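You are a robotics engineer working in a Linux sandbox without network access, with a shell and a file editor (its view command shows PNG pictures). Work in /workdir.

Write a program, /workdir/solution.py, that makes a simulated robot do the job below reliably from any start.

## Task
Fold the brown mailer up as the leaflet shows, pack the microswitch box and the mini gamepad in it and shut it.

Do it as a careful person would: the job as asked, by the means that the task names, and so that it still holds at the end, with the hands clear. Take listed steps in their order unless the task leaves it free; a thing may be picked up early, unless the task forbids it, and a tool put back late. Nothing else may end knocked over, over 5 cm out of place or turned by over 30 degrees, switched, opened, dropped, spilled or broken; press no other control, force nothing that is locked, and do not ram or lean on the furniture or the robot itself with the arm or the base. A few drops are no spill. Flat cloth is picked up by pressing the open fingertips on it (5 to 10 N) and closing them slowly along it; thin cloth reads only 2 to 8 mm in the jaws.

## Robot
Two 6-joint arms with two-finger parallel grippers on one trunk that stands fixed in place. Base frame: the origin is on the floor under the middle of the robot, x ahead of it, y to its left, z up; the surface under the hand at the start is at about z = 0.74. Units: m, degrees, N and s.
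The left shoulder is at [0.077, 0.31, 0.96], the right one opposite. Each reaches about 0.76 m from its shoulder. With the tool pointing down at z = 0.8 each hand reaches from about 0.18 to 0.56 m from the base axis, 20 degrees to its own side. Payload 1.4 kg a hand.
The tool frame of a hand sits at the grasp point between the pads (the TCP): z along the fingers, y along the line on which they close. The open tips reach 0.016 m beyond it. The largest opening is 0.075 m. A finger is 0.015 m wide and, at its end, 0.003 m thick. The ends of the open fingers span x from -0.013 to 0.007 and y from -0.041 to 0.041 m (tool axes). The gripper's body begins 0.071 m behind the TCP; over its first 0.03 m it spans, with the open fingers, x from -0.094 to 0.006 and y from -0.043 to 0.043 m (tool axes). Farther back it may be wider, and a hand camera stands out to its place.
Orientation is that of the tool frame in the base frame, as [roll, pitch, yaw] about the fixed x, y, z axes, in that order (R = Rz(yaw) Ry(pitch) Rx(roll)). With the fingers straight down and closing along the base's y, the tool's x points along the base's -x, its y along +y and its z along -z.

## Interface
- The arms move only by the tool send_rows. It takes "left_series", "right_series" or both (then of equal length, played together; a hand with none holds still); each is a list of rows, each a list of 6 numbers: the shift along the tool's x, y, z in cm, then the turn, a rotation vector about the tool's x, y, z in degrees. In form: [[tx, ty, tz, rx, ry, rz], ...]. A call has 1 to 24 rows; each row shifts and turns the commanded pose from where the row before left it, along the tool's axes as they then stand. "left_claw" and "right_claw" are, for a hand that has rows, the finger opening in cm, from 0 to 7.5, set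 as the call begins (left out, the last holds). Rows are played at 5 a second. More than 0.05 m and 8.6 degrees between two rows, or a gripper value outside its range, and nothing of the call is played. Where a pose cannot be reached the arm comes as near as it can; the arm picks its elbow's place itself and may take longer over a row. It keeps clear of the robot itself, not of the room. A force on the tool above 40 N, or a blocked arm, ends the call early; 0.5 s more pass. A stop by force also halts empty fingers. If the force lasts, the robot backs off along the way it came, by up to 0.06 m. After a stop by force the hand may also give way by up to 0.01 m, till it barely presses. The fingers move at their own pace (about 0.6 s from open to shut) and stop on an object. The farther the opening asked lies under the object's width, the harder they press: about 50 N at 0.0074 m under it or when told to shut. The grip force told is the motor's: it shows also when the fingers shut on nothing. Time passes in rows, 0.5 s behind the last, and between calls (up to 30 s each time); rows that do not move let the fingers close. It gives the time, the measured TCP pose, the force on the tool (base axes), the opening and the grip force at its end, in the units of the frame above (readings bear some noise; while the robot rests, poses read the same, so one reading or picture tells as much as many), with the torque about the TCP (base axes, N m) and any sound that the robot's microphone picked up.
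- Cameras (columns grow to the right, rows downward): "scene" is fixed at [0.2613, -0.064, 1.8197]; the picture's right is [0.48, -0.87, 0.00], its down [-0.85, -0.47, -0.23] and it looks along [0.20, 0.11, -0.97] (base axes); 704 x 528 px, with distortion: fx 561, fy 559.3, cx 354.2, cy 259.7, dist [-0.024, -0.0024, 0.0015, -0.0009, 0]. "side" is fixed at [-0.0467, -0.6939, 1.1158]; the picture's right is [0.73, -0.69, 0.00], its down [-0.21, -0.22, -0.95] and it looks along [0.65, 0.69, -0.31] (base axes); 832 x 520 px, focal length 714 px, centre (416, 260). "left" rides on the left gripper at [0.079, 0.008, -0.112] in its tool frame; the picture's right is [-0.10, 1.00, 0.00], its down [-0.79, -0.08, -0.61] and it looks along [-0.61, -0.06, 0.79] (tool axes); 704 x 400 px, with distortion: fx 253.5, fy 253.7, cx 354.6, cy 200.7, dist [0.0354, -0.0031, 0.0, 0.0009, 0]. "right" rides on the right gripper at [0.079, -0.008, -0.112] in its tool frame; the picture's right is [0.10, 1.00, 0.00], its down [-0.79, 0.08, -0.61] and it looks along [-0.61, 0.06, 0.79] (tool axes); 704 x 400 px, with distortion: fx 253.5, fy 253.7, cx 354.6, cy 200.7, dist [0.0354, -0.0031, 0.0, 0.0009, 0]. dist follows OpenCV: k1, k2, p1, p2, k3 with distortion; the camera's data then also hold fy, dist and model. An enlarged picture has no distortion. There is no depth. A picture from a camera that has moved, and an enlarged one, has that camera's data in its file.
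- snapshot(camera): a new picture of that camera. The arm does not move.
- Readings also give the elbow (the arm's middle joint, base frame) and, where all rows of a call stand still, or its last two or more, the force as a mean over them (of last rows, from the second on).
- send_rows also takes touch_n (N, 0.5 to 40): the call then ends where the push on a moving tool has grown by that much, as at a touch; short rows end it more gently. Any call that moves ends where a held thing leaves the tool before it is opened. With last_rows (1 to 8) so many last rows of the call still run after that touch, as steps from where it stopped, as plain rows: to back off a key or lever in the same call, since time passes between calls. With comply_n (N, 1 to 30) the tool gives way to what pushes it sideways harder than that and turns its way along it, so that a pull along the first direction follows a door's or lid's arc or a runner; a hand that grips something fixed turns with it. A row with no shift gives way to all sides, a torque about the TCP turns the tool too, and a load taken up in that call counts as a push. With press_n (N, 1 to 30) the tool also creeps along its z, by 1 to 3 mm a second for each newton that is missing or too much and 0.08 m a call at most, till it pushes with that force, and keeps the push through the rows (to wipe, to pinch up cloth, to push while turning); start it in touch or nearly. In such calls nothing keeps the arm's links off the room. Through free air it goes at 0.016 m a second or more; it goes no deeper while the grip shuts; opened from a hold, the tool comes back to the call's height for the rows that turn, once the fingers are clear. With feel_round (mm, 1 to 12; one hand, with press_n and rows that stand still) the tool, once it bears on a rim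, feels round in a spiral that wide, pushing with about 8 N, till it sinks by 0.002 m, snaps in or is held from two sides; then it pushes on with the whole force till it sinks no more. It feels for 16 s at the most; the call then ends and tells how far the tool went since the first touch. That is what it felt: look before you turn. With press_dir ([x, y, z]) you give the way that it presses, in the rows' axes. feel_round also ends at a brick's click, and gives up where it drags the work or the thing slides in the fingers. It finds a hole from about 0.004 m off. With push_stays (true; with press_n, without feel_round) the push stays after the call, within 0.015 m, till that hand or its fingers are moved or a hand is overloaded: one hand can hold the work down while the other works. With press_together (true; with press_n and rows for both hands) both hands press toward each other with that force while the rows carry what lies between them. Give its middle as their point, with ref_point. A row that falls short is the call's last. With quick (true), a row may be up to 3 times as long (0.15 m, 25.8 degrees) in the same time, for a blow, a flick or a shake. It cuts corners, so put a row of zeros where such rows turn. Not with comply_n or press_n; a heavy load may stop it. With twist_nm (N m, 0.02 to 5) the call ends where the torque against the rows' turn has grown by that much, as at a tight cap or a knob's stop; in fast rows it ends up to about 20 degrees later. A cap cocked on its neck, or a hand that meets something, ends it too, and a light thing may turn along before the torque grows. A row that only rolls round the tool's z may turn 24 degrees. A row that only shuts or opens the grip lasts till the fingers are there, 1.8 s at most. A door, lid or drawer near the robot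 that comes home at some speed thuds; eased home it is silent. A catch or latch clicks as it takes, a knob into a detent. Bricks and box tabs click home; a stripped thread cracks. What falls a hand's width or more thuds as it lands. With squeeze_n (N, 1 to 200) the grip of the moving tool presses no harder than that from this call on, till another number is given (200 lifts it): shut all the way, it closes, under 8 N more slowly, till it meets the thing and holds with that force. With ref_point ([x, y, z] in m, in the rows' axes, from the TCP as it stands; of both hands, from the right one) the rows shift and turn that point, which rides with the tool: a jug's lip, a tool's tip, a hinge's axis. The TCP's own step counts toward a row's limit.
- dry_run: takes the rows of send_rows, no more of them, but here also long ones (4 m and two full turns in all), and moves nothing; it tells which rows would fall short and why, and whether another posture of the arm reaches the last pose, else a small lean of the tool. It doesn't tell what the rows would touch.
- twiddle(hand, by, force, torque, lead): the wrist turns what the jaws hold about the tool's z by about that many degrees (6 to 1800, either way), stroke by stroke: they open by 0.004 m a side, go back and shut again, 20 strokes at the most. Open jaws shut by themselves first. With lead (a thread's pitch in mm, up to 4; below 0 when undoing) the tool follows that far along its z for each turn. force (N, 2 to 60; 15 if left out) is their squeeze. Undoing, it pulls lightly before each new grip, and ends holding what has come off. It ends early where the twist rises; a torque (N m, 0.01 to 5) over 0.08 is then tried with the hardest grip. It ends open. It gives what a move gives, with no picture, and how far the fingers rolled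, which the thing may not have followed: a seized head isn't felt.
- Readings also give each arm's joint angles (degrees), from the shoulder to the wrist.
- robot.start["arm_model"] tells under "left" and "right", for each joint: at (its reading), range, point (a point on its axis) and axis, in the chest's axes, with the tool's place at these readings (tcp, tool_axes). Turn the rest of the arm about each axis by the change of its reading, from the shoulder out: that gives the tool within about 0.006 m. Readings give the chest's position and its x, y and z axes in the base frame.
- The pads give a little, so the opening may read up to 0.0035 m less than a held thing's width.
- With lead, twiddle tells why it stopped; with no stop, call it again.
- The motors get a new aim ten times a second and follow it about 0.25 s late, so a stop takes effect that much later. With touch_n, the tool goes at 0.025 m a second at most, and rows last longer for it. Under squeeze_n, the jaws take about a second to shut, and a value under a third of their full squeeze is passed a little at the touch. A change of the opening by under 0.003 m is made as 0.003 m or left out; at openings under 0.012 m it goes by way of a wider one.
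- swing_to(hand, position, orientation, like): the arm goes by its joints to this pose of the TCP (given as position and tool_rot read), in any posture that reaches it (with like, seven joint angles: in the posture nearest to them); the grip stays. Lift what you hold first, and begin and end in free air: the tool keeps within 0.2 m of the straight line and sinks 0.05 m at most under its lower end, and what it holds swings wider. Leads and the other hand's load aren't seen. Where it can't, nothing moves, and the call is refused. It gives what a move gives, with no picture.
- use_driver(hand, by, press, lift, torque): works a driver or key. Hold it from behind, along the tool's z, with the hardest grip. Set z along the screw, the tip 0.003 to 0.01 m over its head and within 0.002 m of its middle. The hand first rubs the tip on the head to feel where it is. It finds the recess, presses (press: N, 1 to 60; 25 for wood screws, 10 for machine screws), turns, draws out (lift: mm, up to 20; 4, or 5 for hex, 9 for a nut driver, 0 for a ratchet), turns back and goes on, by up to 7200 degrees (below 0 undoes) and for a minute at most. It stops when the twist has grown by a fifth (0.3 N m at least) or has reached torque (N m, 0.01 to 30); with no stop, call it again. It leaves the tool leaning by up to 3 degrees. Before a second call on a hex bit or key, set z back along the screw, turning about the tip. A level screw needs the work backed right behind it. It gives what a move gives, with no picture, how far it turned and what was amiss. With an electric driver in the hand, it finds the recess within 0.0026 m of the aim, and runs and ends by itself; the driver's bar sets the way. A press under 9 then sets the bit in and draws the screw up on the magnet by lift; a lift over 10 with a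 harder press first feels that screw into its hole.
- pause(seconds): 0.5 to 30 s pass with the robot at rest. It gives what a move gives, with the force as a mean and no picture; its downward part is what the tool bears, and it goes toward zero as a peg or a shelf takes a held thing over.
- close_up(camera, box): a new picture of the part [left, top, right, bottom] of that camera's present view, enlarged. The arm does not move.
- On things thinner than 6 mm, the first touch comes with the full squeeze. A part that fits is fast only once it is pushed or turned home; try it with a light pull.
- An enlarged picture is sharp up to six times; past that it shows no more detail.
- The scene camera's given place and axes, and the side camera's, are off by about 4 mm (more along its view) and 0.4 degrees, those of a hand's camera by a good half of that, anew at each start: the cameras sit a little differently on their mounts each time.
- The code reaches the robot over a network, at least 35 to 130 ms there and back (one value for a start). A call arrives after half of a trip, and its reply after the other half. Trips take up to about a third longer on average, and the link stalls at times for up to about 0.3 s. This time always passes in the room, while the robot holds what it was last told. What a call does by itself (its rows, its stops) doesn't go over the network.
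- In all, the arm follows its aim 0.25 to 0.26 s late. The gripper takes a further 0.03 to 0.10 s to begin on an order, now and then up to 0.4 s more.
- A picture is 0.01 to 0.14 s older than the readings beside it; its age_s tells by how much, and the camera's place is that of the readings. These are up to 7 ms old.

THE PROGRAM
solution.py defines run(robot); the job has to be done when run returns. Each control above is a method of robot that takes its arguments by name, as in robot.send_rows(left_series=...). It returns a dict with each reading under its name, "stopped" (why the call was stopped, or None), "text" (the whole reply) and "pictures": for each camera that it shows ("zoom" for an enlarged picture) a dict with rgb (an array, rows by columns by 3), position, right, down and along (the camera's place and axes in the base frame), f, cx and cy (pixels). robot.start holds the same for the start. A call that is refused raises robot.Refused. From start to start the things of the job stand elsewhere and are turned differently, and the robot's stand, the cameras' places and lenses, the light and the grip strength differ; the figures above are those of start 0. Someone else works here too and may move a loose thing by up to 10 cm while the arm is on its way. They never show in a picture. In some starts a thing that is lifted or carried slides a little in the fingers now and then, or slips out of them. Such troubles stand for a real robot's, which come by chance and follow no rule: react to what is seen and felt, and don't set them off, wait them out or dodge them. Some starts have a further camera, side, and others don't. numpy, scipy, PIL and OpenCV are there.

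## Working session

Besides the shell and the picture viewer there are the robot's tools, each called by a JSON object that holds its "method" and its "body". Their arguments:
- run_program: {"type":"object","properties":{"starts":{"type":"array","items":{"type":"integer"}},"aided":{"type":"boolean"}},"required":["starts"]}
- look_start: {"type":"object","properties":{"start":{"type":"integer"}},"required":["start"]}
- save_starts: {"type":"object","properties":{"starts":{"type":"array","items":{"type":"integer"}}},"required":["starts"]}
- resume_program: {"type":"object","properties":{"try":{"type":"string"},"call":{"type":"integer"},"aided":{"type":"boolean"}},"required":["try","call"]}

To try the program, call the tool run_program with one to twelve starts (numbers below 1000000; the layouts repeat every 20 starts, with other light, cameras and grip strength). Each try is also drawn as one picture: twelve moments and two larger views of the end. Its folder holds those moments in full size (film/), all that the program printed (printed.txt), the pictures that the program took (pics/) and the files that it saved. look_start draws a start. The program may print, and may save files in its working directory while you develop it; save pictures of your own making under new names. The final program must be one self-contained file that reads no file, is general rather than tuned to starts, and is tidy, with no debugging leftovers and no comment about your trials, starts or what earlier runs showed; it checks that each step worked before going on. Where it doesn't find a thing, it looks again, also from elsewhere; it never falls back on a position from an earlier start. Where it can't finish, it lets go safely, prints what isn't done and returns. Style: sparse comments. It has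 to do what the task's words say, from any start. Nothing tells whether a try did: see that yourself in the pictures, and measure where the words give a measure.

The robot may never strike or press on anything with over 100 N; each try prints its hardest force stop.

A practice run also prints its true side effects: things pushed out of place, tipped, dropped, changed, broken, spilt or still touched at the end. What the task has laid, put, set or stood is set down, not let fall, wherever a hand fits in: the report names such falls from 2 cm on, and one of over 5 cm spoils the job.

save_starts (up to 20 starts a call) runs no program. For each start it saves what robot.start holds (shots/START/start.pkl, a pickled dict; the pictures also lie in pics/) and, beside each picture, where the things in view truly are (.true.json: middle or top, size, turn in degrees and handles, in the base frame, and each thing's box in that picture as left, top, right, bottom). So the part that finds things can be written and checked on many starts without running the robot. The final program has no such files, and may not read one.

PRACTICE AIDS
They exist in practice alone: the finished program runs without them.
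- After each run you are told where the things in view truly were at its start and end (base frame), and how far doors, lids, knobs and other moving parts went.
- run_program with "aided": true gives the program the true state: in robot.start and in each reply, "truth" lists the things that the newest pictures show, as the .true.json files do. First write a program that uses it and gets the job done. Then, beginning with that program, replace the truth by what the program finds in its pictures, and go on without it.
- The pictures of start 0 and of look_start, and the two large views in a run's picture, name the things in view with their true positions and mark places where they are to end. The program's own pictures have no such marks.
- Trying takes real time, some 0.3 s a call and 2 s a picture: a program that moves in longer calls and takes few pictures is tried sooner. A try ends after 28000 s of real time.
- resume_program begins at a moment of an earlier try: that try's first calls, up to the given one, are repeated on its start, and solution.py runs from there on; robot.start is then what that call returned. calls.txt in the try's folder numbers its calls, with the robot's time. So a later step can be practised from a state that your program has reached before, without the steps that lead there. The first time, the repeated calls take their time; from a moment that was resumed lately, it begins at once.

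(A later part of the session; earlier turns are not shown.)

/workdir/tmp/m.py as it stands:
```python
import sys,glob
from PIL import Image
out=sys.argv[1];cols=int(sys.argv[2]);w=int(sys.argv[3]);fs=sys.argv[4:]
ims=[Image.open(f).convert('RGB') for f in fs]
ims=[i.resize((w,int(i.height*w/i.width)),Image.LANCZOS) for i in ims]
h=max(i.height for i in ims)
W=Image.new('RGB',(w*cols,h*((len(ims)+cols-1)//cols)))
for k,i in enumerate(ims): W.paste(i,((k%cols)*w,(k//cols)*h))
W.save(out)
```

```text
truly, parts that move: brown mailer right outer wall turns from 90 (shut) to 0 (open) degrees: -0 at the start, -0.2 to 90.5 on the way, 89.5 at the end; brown mailer right wall top turns from 90 (shut) to 0 (open) degrees: -0 at the start, -0 to 98.8 on the way, 90 at the end; brown mailer right inner wall turns from 90 (shut) to 0 (open) degrees: -0 at the start, -0 to 110.3 on the way, 89.3 at the end; brown mailer right back ear turns from 90 (shut) to 0 (open) degrees: 0 at the start, -4.6 to 169.9 on the way, 89.5 at the end; brown mailer right front ear turns from 90 (shut) to 0 (open) degrees: -0 at the start, -0 to 168.1 on the way, 89.4 at the end; brown mailer right lid wing turns from 90 (shut) to 0 (open) degrees: 0 at the start, 0 to 170.2 on the way, 93.4 at the end; brown mailer back wall turns from 90 (shut) to 0 (open) degrees: -0 at the start, -0 to 138.8 on the way, 91.2 at the end; brown mailer front wall turns from 90 (shut) to 0 (open) degrees: 0 at the start, -1 to 92.8 on the way, 89.2 at the end
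The mailer is folded, packed and shut.

start 232: the program ran to its end; ended at 833 s after 581 calls; force stops 0; side effects: none; picture: runs/108_start232/film.png
truly, at the start (base frame, m): brown mailer middle [0.491, 0.124, 0.741], turned -90.0 degrees; microswitch box middle [0.465, -0.208, 0.748], turned 17.0 degrees; brown mailer inside top [0.495, 0.124, 0.743], turned -90.0 degrees; mini gamepad middle [0.562, 0.469, 0.748], turned 123.0 degrees; brown mailer left front ear middle [0.411, 0.231, 0.741], turned to -0.0 degrees (shut 90.0, open 0.0); brown mailer front wall middle [0.411, 0.123, 0.741], turned to 0.0 degrees (shut 90.0, open 0.0); brown mailer left outer wall middle [0.49, 0.242, 0.741], turned to -0.0 degrees (shut 90.0, open 0.0); brown mailer left wall top middle [0.49, 0.275, 0.741], turned to -0.0 degrees (shut 90.0, open 0.0); brown mailer left inner wall middle [0.49, 0.307, 0.741], turned to -0.0 degrees (shut 90.0, open 0.0); brown mailer right front ear middle [0.413, 0.016, 0.741], turned to -0.0 degrees (shut 90.0, open 0.0); brown mailer left back ear middle [0.57, 0.232, 0.741], turned to 0.0 degrees (shut 90.0, open 0.0); brown mailer back wall middle [0.572, 0.125, 0.741], turned to -0.0 degrees (shut 90.0, open 0.0); brown mailer right inner wall middle [0.493, -0.059, 0.741], turned to -0.0 degrees (shut 90.0, open 0.0); brown mailer right wall top middle [0.492, -0.027, 0.741], turned to -0.0 degrees (shut 90.0, open 0.0); brown mailer right outer wall middle [0.492, 0.006, 0.741], turned to -0.0 degrees (shut 90.0, open 0.0); brown mailer right back ear middle [0.572, 0.017, 0.741], turned to 0.0 degrees (shut 90.0, open 0.0)
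truly, at the end (base frame, m): brown mailer middle [0.395, 0.001, 0.741], turned -77.0 degrees; microswitch box middle [0.396, -0.001, 0.751], turned 105.0 degrees; brown mailer inside top [0.399, 0.002, 0.743], turned -77.0 degrees; mini gamepad middle [0.393, -0.002, 0.768], turned 107.0 degrees; brown mailer left wall top middle [0.375, 0.084, 0.801], turned to 89.7 degrees (shut 90.0, open 0.0); brown mailer right wall top middle [0.414, -0.082, 0.801], turned to 90.2 degrees (shut 90.0, open 0.0); brown mailer left outer wall middle [0.374, 0.087, 0.771], turned to 89.5 degrees (shut 90.0, open 0.0); brown mailer right front ear middle [0.386, -0.089, 0.77], turned to 89.4 degrees (shut 90.0, open 0.0); brown mailer left front ear middle [0.347, 0.077, 0.77], turned to 89.4 degrees (shut 90.0, open 0.0); brown mailer left inner wall middle [0.376, 0.08, 0.772], turned to 89.6 degrees (shut 90.0, open 0.0); brown mailer left back ear middle [0.403, 0.09, 0.769], turned to 89.5 degrees (shut 90.0, open 0.0); brown mailer left lid wing middle [0.379, 0.074, 0.777], turned to 94.8 degrees (shut 90.0, open 0.0); brown mailer right outer wall middle [0.415, -0.085, 0.771], turned to 89.5 degrees (shut 90.0, open 0.0); brown mailer right inner wall middle [0.413, -0.078, 0.772], turned to 89.1 degrees (shut 90.0, open 0.0); brown mailer right lid wing middle [0.413, -0.072, 0.777], turned to 94.4 degrees (shut 90.0, open 0.0); brown mailer right back ear middle [0.442, -0.075, 0.769], turned to 89.5 degrees (shut 90.0, open 0.0)
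truly, parts that move: brown mailer left front ear turns from 90 (shut) to 0 (open) degrees: -0 at the start, -0.1 to 171.6 on the way, 89.4 at the end; brown mailer front wall turns from 90 (shut) to 0 (open) degrees: 0 at the start, -2.7 to 91.4 on the way, 89.2 at the end; brown mailer left outer wall turns from 90 (shut) to 0 (open) degrees: -0 at the start, -0.6 to 90.4 on the way, 89.5 at the end; brown mailer left wall top turns from 90 (shut) to 0 (open) degrees: -0 at the start, -0 to 99.4 on the way, 89.7 at the end; brown mailer left inner wall turns from 90 (shut) to 0 (open) degrees: -0 at the start, -0 to 111.3 on the way, 89.6 at the end; brown mailer right front ear turns from 90 (shut) to 0 (open) degrees: -0 at the start, -0.1 to 165.6 on the way, 89.4 at the end; brown mailer left back ear turns from 90 (shut) to 0 (open) degrees: 0 at the start, -0.3 to 172 on the way, 89.5 at the end; brown mailer back wall turns from 90 (shut) to 0 (open) degrees: -0 at the start, -0 to 139.3 on the way, 91.2 at the end
The mailer is folded, packed and shut.

start 233: the program ran to its end; ended at 809 s after 546 calls; force stops 0; side effects: none; picture: runs/108_start233/film.png
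truly, at the start (base frame, m): brown mailer middle [0.323, -0.058, 0.741], turned -99.0 degrees; microswitch box middle [0.333, -0.394, 0.748], turned 117.0 degrees; brown mailer inside top [0.327, -0.058, 0.743], turned -99.0 degrees; mini gamepad middle [0.415, 0.263, 0.748], turned -42.0 degrees; brown mailer left front ear middle [0.262, 0.061, 0.741], turned to -0.0 degrees (shut 90.0, open 0.0); brown mailer left outer wall middle [0.342, 0.059, 0.741], turned to -0.0 degrees (shut 90.0, open 0.0); brown mailer left wall top middle [0.347, 0.091, 0.741], turned to -0.0 degrees (shut 90.0, open 0.0); brown mailer front wall middle [0.243, -0.045, 0.741], turned to 0.0 degrees (shut 90.0, open 0.0); brown mailer left inner wall middle [0.352, 0.123, 0.741], turned to -0.0 degrees (shut 90.0, open 0.0); brown mailer left back ear middle [0.419, 0.036, 0.741], turned to 0.0 degrees (shut 90.0, open 0.0); brown mailer right outer wall middle [0.304, -0.174, 0.741], turned to -0.0 degrees (shut 90.0, open 0.0); brown mailer right wall top middle [0.299, -0.206, 0.741], turned to -0.0 degrees (shut 90.0, open 0.0); brown mailer right front ear middle [0.227, -0.151, 0.741], turned to -0.0 degrees (shut 90.0, open 0.0); brown mailer right inner wall middle [0.294, -0.238, 0.741], turned to -0.0 degrees (shut 90.0, open 0.0); brown mailer back wall middle [0.403, -0.071, 0.741], turned to -0.0 degrees (shut 90.0, open 0.0); brown mailer right back ear middle [0.384, -0.176, 0.741], turned to 0.0 degrees (shut 90.0, open 0.0)
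truly, at the end (base frame, m): brown mailer middle [0.408, 0.001, 0.741], turned -88.0 degrees; microswitch box middle [0.408, -0.001, 0.751], turned -88.0 degrees; brown mailer inside top [0.412, 0.001, 0.743], turned -88.0 degrees; mini gamepad middle [0.406, 0.004, 0.768], turned -88.0 degrees; yellow t-shirt middle [0.549, 0.417, 0.772], its own corners (two of the hem, then the upper outer ends) [[0.545, 0.496, 0.741], [0.553, 0.424, 0.741], [0.451, 0.368, 0.741], [0.626, 0.472, 0.741]], the middle of its top edge [0.527, 0.333, 0.745], 20% lying open; brown mailer left wall top middle [0.405, 0.086, 0.801], turned to 89.9 degrees (shut 90.0, open 0.0); brown mailer right wall top middle [0.412, -0.084, 0.801], turned to 89.8 degrees (shut 90.0, open 0.0); brown mailer left front ear middle [0.376, 0.085, 0.77], turned to 89.4 degrees (shut 90.0, open 0.0); brown mailer left outer wall middle [0.405, 0.089, 0.771], turned to 89.5 degrees (shut 90.0, open 0.0); brown mailer right outer wall middle [0.412, -0.087, 0.771], turned to 89.5 degrees (shut 90.0, open 0.0); brown mailer left inner wall middle [0.405, 0.082, 0.772], turned to 89.4 degrees (shut 90.0, open 0.0); brown mailer left lid wing middle [0.406, 0.076, 0.777], turned to 94.4 degrees (shut 90.0, open 0.0); brown mailer right inner wall middle [0.411, -0.08, 0.772], turned to 89.5 degrees (shut 90.0, open 0.0); brown mailer right lid wing middle [0.412, -0.074, 0.777], turned to 94.7 degrees (shut 90.0, open 0.0); brown mailer left back ear middle [0.433, 0.087, 0.769], turned to 89.5 degrees (shut 90.0, open 0.0); brown mailer right back ear middle [0.44, -0.083, 0.769], turned to 89.5 degrees (shut 90.0, open 0.0)
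truly, parts that move: brown mailer left front ear turns from 90 (shut) to 0 (open) degrees: -0 at the start, -0 to 170 on the way, 89.4 at the end; brown mailer left outer wall turns from 90 (shut) to 0 (open) degrees: -0 at the start, -0.6 to 90.5 on the way, 89.5 at the end; brown mailer left wall top turns from 90 (shut) to 0 (open) degrees: -0 at the start, -0 to 98.9 on the way, 89.9 at the end; brown mailer front wall turns from 90 (shut) to 0 (open) degrees: 0 at the start, -1.8 to 91.4 on the way, 89.2 at the end; brown mailer left inner wall turns from 90 (shut) to 0 (open) degrees: -0 at the start, -0 to 109 on the way, 89.4 at the end; brown mailer left back ear turns from 90 (shut) to 0 (open) degrees: 0 at the start, -0.1 to 172 on the way, 89.5 at the end; brown mailer right outer wall turns from 90 (shut) to 0 (open) degrees: -0 at the start, -0.5 to 90.5 on the way, 89.5 at the end; brown mailer right wall top turns from 90 (shut) to 0 (open) degrees: -0 at the start, -0 to 99.5 on the way, 89.8 at the end
The mailer is folded, packed and shut.

start 234: the program ran to its end; ended at 797 s after 546 calls; force stops 0; side effects: none; picture: runs/108_start234/film.png
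truly, at the start (base frame, m): brown mailer middle [0.28, -0.085, 0.741], turned -63.0 degrees; microswitch box middle [0.343, -0.359, 0.748], turned -65.0 degrees; brown mailer inside top [0.283, -0.083, 0.743], turned -63.0 degrees; mini gamepad middle [0.379, 0.268, 0.748], turned 54.0 degrees; brown mailer right wall top middle [0.348, -0.22, 0.741], turned to -0.0 degrees (shut 90.0, open 0.0); brown mailer right inner wall middle [0.363, -0.248, 0.741], turned to -0.0 degrees (shut 90.0, open 0.0); brown mailer right outer wall middle [0.333, -0.19, 0.741], turned to -0.0 degrees (shut 90.0, open 0.0); brown mailer right front ear middle [0.258, -0.217, 0.741], turned to -0.0 degrees (shut 90.0, open 0.0); brown mailer right back ear middle [0.399, -0.145, 0.741], turned to 0.0 degrees (shut 90.0, open 0.0); brown mailer front wall middle [0.208, -0.122, 0.741], turned to 0.0 degrees (shut 90.0, open 0.0); brown mailer left back ear middle [0.302, 0.047, 0.741], turned to 0.0 degrees (shut 90.0, open 0.0); brown mailer left wall top middle [0.211, 0.049, 0.741], turned to -0.0 degrees (shut 90.0, open 0.0); brown mailer left outer wall middle [0.226, 0.02, 0.741], turned to -0.0 degrees (shut 90.0, open 0.0); brown mailer left inner wall middle [0.197, 0.078, 0.741], turned to -0.0 degrees (shut 90.0, open 0.0); brown mailer left lid wing middle [0.378, 0.075, 0.741], turned to 0.0 degrees (shut 90.0, open 0.0); brown mailer back wall middle [0.352, -0.048, 0.741], turned to -0.0 degrees (shut 90.0, open 0.0)
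truly, at the end (base frame, m): brown mailer middle [0.401, -0.003, 0.741], turned -81.0 degrees; microswitch box middle [0.401, -0.004, 0.751], turned 99.0 degrees; brown mailer inside top [0.405, -0.003, 0.743], turned -81.0 degrees; mini gamepad middle [0.399, 0.004, 0.768], turned -80.0 degrees; yellow t-shirt middle [0.549, 0.467, 0.772], its own corners (two of the hem, then the upper outer ends) [[0.545, 0.546, 0.741], [0.553, 0.474, 0.741], [0.451, 0.418, 0.741], [0.626, 0.522, 0.741]], the middle of its top edge [0.527, 0.383, 0.745], 20% lying open; brown mailer left wall top middle [0.388, 0.081, 0.801], turned to 90.2 degrees (shut 90.0, open 0.0); brown mailer right wall top middle [0.414, -0.088, 0.8], turned to 90.7 degrees (shut 90.0, open 0.0); brown mailer right front ear middle [0.385, -0.092, 0.77], turned to 89.4 degrees (shut 90.0, open 0.0); brown mailer left outer wall middle [0.388, 0.084, 0.771], turned to 89.5 degrees (shut 90.0, open 0.0); brown mailer left front ear middle [0.359, 0.076, 0.77], turned to 89.4 degrees (shut 90.0, open 0.0); brown mailer right outer wall middle [0.414, -0.091, 0.771], turned to 89.5 degrees (shut 90.0, open 0.0); brown mailer left inner wall middle [0.389, 0.077, 0.772], turned to 89.1 degrees (shut 90.0, open 0.0); brown mailer left lid wing middle [0.391, 0.071, 0.777], turned to 94.8 degrees (shut 90.0, open 0.0); brown mailer left back ear middle [0.416, 0.085, 0.769], turned to 89.5 degrees (shut 90.0, open 0.0); brown mailer right inner wall middle [0.413, -0.084, 0.772], turned to 88.6 degrees (shut 90.0, open 0.0); brown mailer right lid wing middle [0.413, -0.078, 0.777], turned to 93.5 degrees (shut 90.0, open 0.0)
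truly, parts that move: brown mailer right wall top turns from 90 (shut) to 0 (open) degrees: -0 at the start, -0 to 98.8 on the way, 90.7 at the end; brown mailer right inner wall turns from 90 (shut) to 0 (open) degrees: -0 at the start, -0 to 110.2 on the way, 88.6 at the end; brown mailer right outer wall turns from 90 (shut) to 0 (open) degrees: -0 at the start, -0.8 to 90.5 on the way, 89.5 at the end; brown mailer right front ear turns from 90 (shut) to 0 (open) degrees: -0 at the start, -0 to 167.4 on the way, 89.4 at the end; brown mailer right back ear turns from 90 (shut) to 0 (open) degrees: 0 at the start, -4.1 to 172 on the way, 89.5 at the end; brown mailer front wall turns from 90 (shut) to 0 (open) degrees: 0 at the start, -4.7 to 91.4 on the way, 89.2 at the end; brown mailer left back ear turns from 90 (shut) to 0 (open) degrees: 0 at the start, -0.1 to 172 on the way, 89.5 at the end; brown mailer left wall top turns from 90 (shut) to 0 (open) degrees: -0 at the start, -0 to 99.2 on the way, 90.2 at the end
The mailer is folded, packed and shut.

start 235: the program ran to its end; ended at 769 s after 531 calls; force stops 0; side effects: none; picture: runs/108_start235/film.png
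truly, at the start (base frame, m): brown mailer middle [0.322, -0.013, 0.741], turned -87.0 degrees; microswitch box middle [0.385, -0.27, 0.748], turned -152.0 degrees; brown mailer inside top [0.326, -0.013, 0.743], turned -87.0 degrees; mini gamepad middle [0.331, 0.37, 0.748], turned 127.0 degrees; brown mailer right wall top middle [0.33, -0.163, 0.741], turned to -0.0 degrees (shut 90.0, open 0.0); brown mailer right outer wall middle [0.328, -0.131, 0.741], turned to -0.0 degrees (shut 90.0, open 0.0); brown mailer right inner wall middle [0.331, -0.195, 0.741], turned to -0.0 degrees (shut 90.0, open 0.0); brown mailer right back ear middle [0.407, -0.116, 0.741], turned to 0.0 degrees (shut 90.0, open 0.0); brown mailer left inner wall middle [0.313, 0.17, 0.741], turned to -0.0 degrees (shut 90.0, open 0.0); brown mailer left wall top middle [0.315, 0.138, 0.741], turned to -0.0 degrees (shut 90.0, open 0.0); brown mailer right front ear middle [0.248, -0.124, 0.741], turned to -0.0 degrees (shut 90.0, open 0.0); brown mailer left back ear middle [0.396, 0.099, 0.741], turned to 0.0 degrees (shut 90.0, open 0.0); brown mailer left outer wall middle [0.316, 0.105, 0.741], turned to -0.0 degrees (shut 90.0, open 0.0); brown mailer right lid wing middle [0.488, -0.103, 0.741], turned to 0.0 degrees (shut 90.0, open 0.0); brown mailer back wall middle [0.403, -0.009, 0.741], turned to -0.0 degrees (shut 90.0, open 0.0); brown mailer left lid wing middle [0.478, 0.094, 0.741], turned to 0.0 degrees (shut 90.0, open 0.0)
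truly, at the end (base frame, m): brown mailer middle [0.4, 0.003, 0.741], turned -85.0 degrees; microswitch box middle [0.4, -0.002, 0.751], turned -86.0 degrees; brown mailer inside top [0.404, 0.003, 0.743], turned -85.0 degrees; mini gamepad middle [0.404, -0.001, 0.768], turned 94.0 degrees; brown mailer left wall top middle [0.393, 0.088, 0.801], turned to 89.7 degrees (shut 90.0, open 0.0); brown mailer right wall top middle [0.408, -0.082, 0.801], turned to 89.8 degrees (shut 90.0, open 0.0); brown mailer left front ear middle [0.364, 0.085, 0.77], turned to 89.4 degrees (shut 90.0, open 0.0); brown mailer left outer wall middle [0.393, 0.091, 0.771], turned to 89.5 degrees (shut 90.0, open 0.0); brown mailer right front ear middle [0.379, -0.084, 0.77], turned to 89.4 degrees (shut 90.0, open 0.0); brown mailer left inner wall middle [0.393, 0.084, 0.772], turned to 89.6 degrees (shut 90.0, open 0.0); brown mailer left lid wing middle [0.395, 0.078, 0.777], turned to 94.3 degrees (shut 90.0, open 0.0); yellow t-shirt middle [0.549, 0.517, 0.772], its own corners (two of the hem, then the upper outer ends) [[0.545, 0.596, 0.741], [0.553, 0.524, 0.741], [0.451, 0.468, 0.741], [0.626, 0.572, 0.741]], the middle of its top edge [0.527, 0.433, 0.745], 20% lying open; brown mailer left back ear middle [0.421, 0.09, 0.769], turned to 89.5 degrees (shut 90.0, open 0.0); brown mailer right outer wall middle [0.408, -0.085, 0.771], turned to 89.5 degrees (shut 90.0, open 0.0); brown mailer right inner wall middle [0.408, -0.078, 0.772], turned to 89.5 degrees (shut 90.0, open 0.0); brown mailer right lid wing middle [0.408, -0.072, 0.777], turned to 94.3 degrees (shut 90.0, open 0.0)
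truly, parts that move: brown mailer right wall top turns from 90 (shut) to 0 (open) degrees: -0 at the start, -0 to 99.2 on the way, 89.8 at the end; brown mailer right outer wall turns from 90 (shut) to 0 (open) degrees: -0 at the start, -0 to 90.4 on the way, 89.5 at the end; brown mailer right inner wall turns from 90 (shut) to 0 (open) degrees: -0 at the start, -0 to 110.6 on the way, 89.5 at the end; brown mailer right back ear turns from 90 (shut) to 0 (open) degrees: 0 at the start, -5.1 to 171.6 on the way, 89.5 at the end; brown mailer left inner wall turns from 90 (shut) to 0 (open) degrees: -0 at the start, -0 to 112.3 on the way, 89.6 at the end; brown mailer left wall top turns from 90 (shut) to 0 (open) degrees: -0 at the start, -0 to 99 on the way, 89.7 at the end; brown mailer right front ear turns from 90 (shut) to 0 (open) degrees: -0 at the start, -0 to 170 on the way, 89.4 at the end; brown mailer left back ear turns from 90 (shut) to 0 (open) degrees: 0 at the start, 0 to 172 on the way, 89.5 at the end
The mailer is folded, packed and shut.
```

```bash
cd /workdir; cmp solution.py tmp/final_107.py && cmp solution.py runs/108_start235/solution.py && echo same; python3 - <<'EOF'
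import glob,cv2,numpy as np
tiles=[]
for s in range(224,236):
    z=sorted(glob.glob(f'runs/108_start{s}/pics/*_zoom.png'))[-1]; r=sorted(glob.glob(f'runs/108_start{s}/pics/*_right.png'))[-1]
    a=cv2.imread(z); h,w=a.shape[:2]; a=cv2.resize(a[h//4:3*h//4+40,w//4-20:3*w//4+20],(260,260))
    b=cv2.imread(r); b=cv2.resize(b[40:360,180:524],(280,260))
    t=np.hstack([a,b]); cv2.putText(t,str(s),(5,20),0,.7,(0,255,255),2); tiles.append(t)
cv2.imwrite('tmp/ends108.png',np.vstack([np.hstack(tiles[i:i+3]) for i in range(0,12,3)]))
Z=sorted(glob.glob('runs/108_start227/pics/*_zoom.png'))[-16:]
T=[]
for z in Z:
    a=cv2.resize(cv2.imread(z),(380,285)); cv2.putText(a,z.split('/')[-1],(5,20),0,.6,(0,255,255),2); T.append(a)
cv2.imwrite('tmp/v227.png',np.vstack([np.hstack(T[i:i+4]) for i in range(0,16,4)]))
EOF
for s in runs/10[78]_start2*; do echo -n "$(basename $s):$(grep -c swing_to $s/calls.txt) "; done
```

```text
same
107_start212:0 107_start213:0 107_start214:0 107_start215:0 107_start216:0 107_start217:0 107_start218:0 107_start219:0 107_start220:0 107_start221:2 107_start222:0 107_start223:0 108_start224:0 108_start225:0 108_start226:0 108_start227:0 108_start228:0 108_start229:0 108_start230:0 108_start231:0 108_start232:0 108_start233:0 108_start234:0 108_start235:0 
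```

View /workdir/tmp/ends108.png

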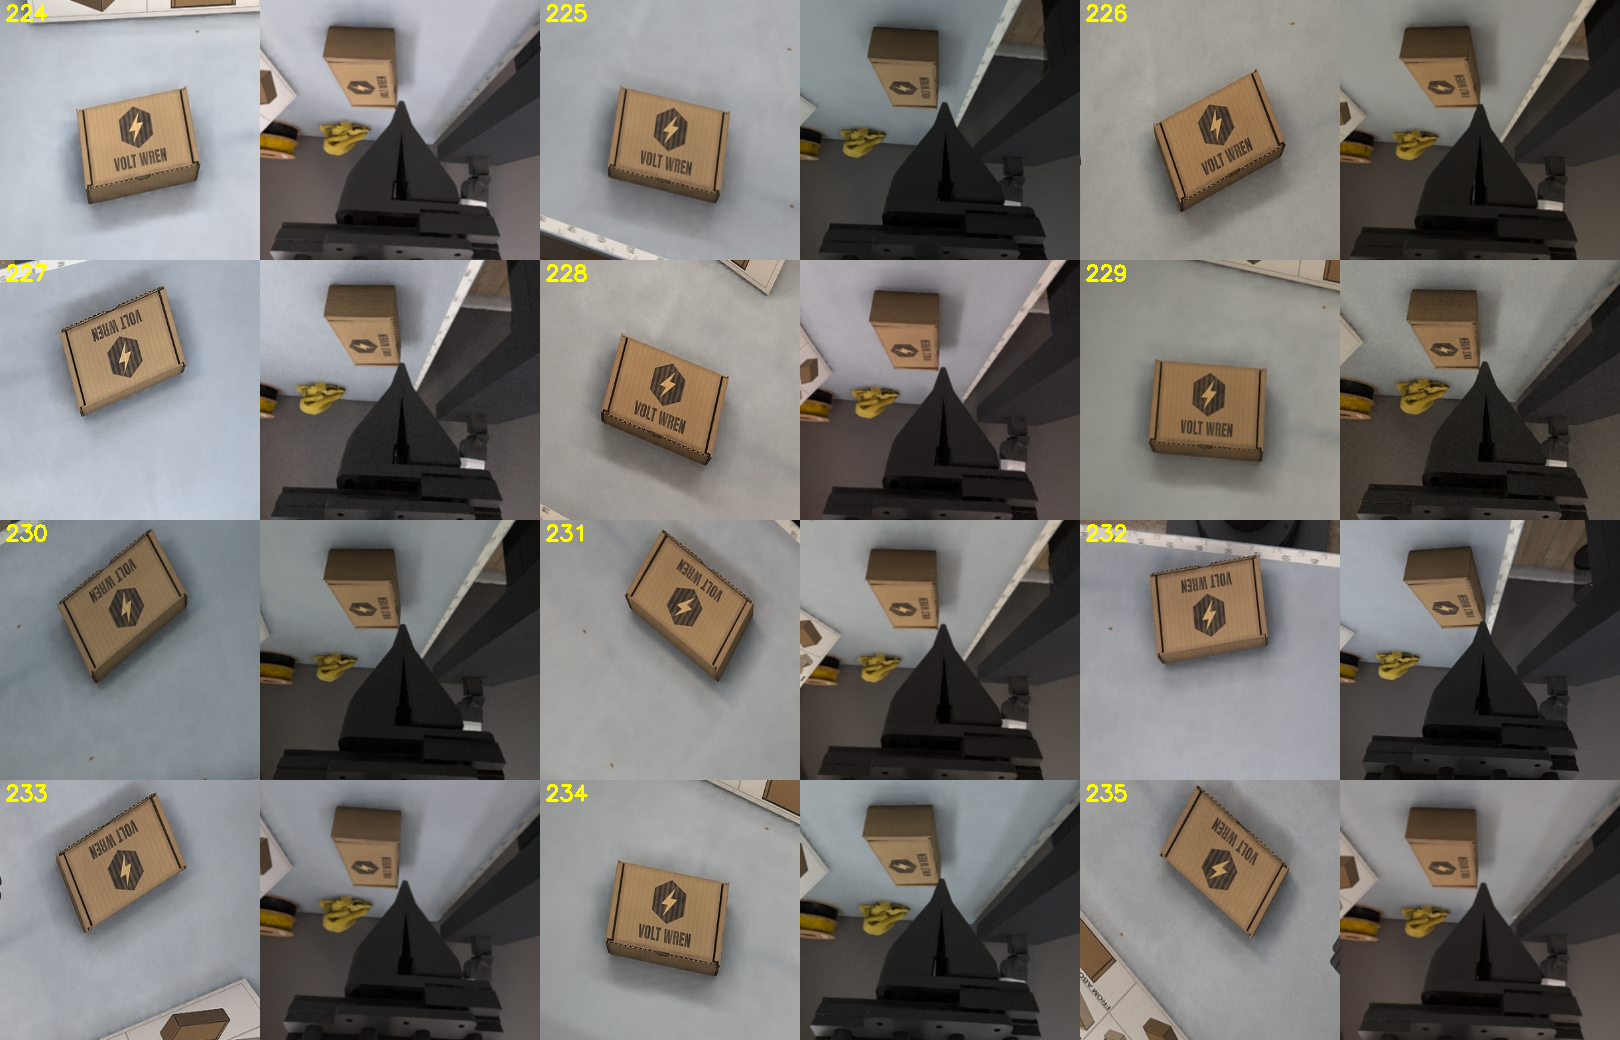

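View /workdir/tmp/v227.png

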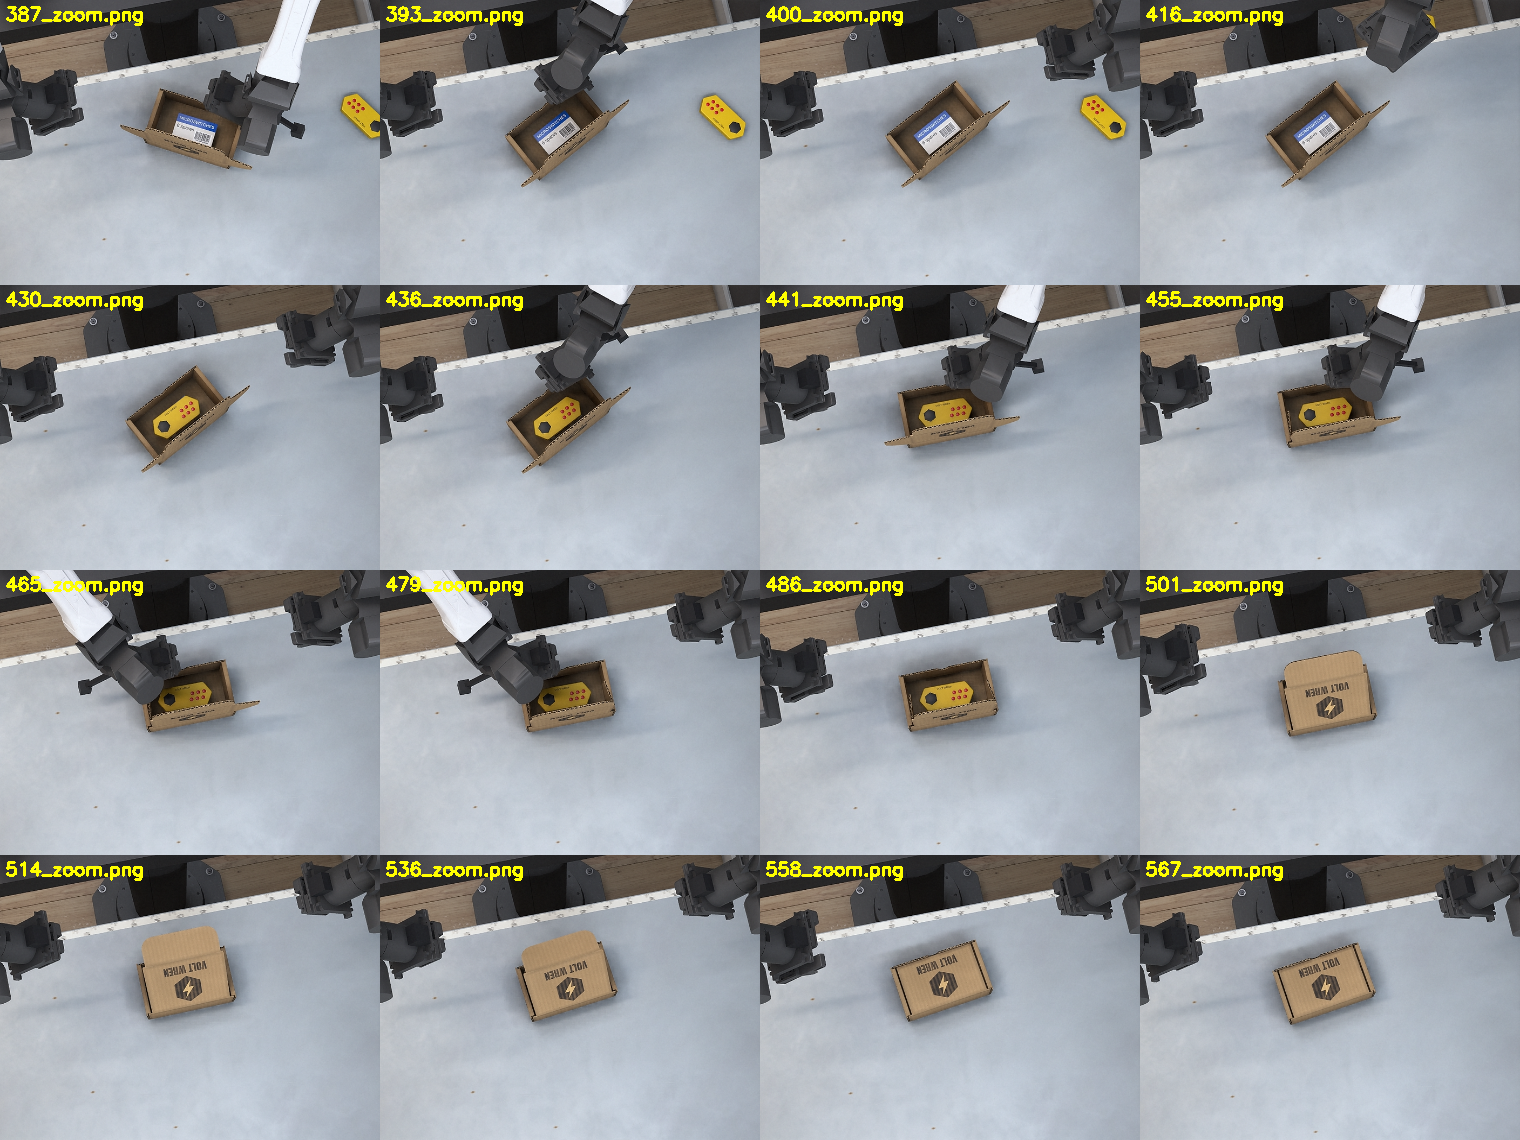

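```bash
cd /workdir; n=$(grep swing_to runs/107_start221/calls.txt | head -1 | cut -d' ' -f1); awk -v n=$n '$1>n-14 && $1<n+22' runs/107_start221/calls.txt | tr '\n' ';'; echo; ls runs/107_start221/pics | grep png | tr '\n' ' ' | cut -c1-2600
```

```text
78 88.0 s close_up;79 88.1 s snapshot;80 88.2 s snapshot;81 89.2 s dry_run;82 91.5 s send_rows;83 94.3 s send_rows;84 97.3 s send_rows;85 100.3 s send_rows;86 101.3 s send_rows;87 102.9 s send_rows;88 106.0 s send_rows;89 106.1 s dry_run;90 109.3 s send_rows;91 110.2 s swing_to;92 111.0 s swing_to;93 112.2 s send_rows;94 112.3 s dry_run;95 112.4 s dry_run;96 113.8 s send_rows;97 113.9 s dry_run;98 115.3 s send_rows;99 116.9 s send_rows;100 118.1 s send_rows;101 118.2 s dry_run;102 118.3 s dry_run;103 119.7 s send_rows;104 119.8 s dry_run;105 121.2 s send_rows;106 123.0 s send_rows;107 123.1 s close_up;108 123.2 s snapshot;109 123.3 s snapshot;110 125.5 s send_rows;111 125.6 s dry_run;112 125.7 s dry_run;
000_left.png 000_right.png 000_scene.png 000_side.png 002_scene.png 003_zoom.png 005_left.png 006_right.png 008_left.png 009_right.png 012_left.png 013_right.png 015_left.png 016_right.png 018_left.png 019_right.png 022_zoom.png 023_left.png 024_right.png 025_scene.png 026_left.png 027_right.png 028_scene.png 029_scene.png 030_left.png 031_right.png 032_scene.png 034_right.png 037_right.png 051_scene.png 052_scene.png 053_left.png 054_right.png 055_scene.png 057_left.png 060_left.png 082_zoom.png 083_left.png 084_right.png 089_zoom.png 090_left.png 091_right.png 124_zoom.png 125_left.png 126_right.png 142_zoom.png 143_left.png 144_right.png 155_zoom.png 156_left.png 157_right.png 164_zoom.png 165_left.png 166_right.png 170_zoom.png 171_left.png 172_right.png 177_zoom.png 178_left.png 179_right.png 196_zoom.png 197_left.png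 198_right.png 205_zoom.png 206_left.png 207_right.png 211_zoom.png 212_left.png 213_right.png 223_zoom.png 224_left.png 225_right.png 235_zoom.png 236_left.png 237_right.png 246_zoom.png 247_left.png 248_right.png 258_zoom.png 259_left.png 260_right.png 270_zoom.png 271_left.png 272_right.png 280_zoom.png 281_left.png 282_right.png 293_zoom.png 294_left.png 296_right.png 308_zoom.png 309_left.png 310_right.png 329_zoom.png 330_left.png 331_right.png 340_zoom.png 341_left.png 342_right.png 349_zoom.png 350_left.png 351_right.png 370_zoom.png 371_left.png 372_right.png 378_zoom.png 379_left.png 380_right.png 388_zoom.png 389_left.png 390_right.png 399_zoom.png 400_left.png 401_right.png 405_zoom.png 406_left.png 407_right.png 410_zoom.png 411_left.png 412_right.png 417_zoom.png 418_left.png 419_right.png 420_scene.png 421_scene.png 423_right.png 425_right.png 433_zoom.png 434_left.png 443_right.png 447_zoom.png 448_left.png 449_right.png 453_zoom.png 454_left.png 455_right.png 458_zoom.png 459_left.png 460_right.png 465_zoom.png 466_left.png 467_right.png 468_scene.png 469_scene.png 471_left.png 473_left.png 481_zoom.png 482_right.png 490_left.png 495_zoom.png 496_left.png 497_right.png 501_zoom.png 502_left.png 503_right.png 506_zoom.png 507_left.png 508_right.png 520_zoom.png 521_left.png 522_right.png 530_zoom.png 531_left.png 532_right.png 544_zoom.png 545_left.png 546_right.png 551_zoom.png 552_left.png 553_right.png 565_zoom.png 566_left.png 567_right.png 579_zoom.png 580_left.png 581_right.png 601_zoom.png 602_left.png 603_right.png 622_zoom.png 623_left.png 624_right.png 631_zoom.png 632_left.png 633_right.png 
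```

```bash
cd /workdir; python3 tmp/m.py tmp/v221.png 4 400 runs/107_start221/pics/{089_zoom,091_right,124_zoom,126_right,142_zoom,155_zoom,164_zoom,177_zoom}.png; cmp solution.py tmp/final_107.py && echo unchanged
```

```text
unchanged
```

View /workdir/tmp/v221.png

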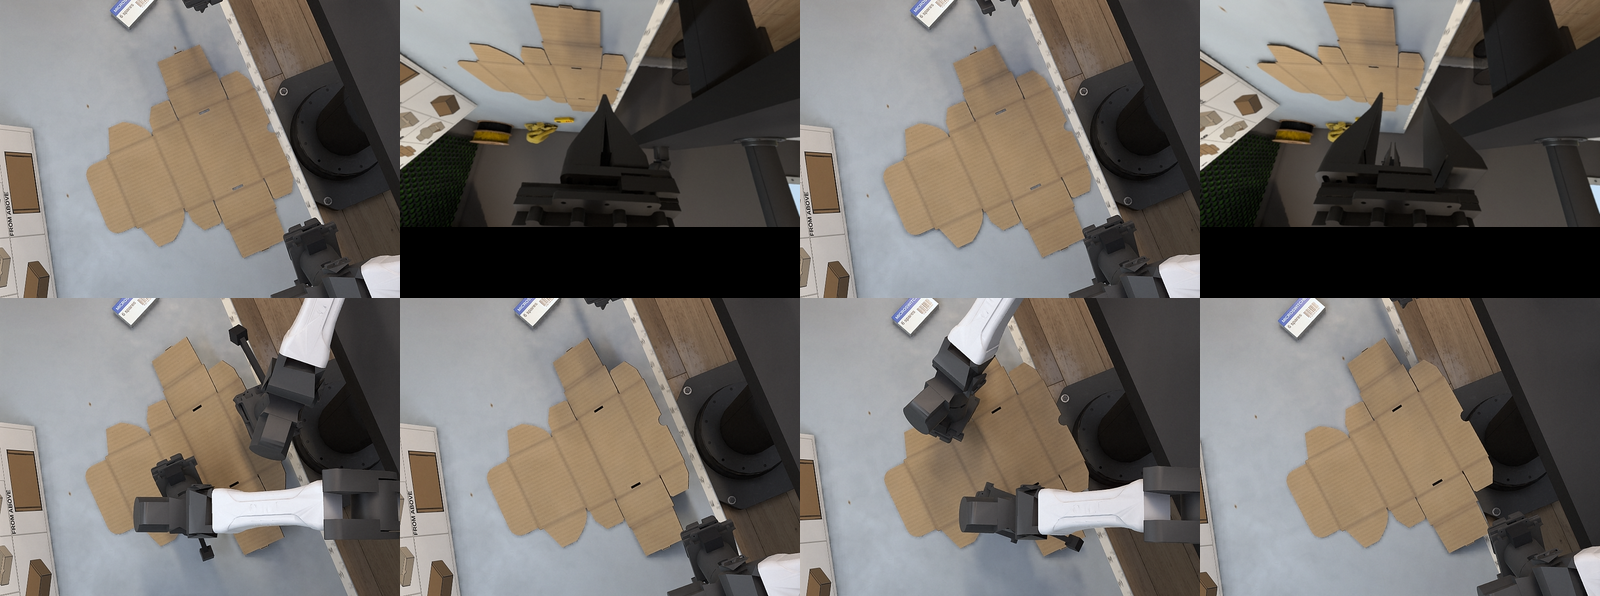

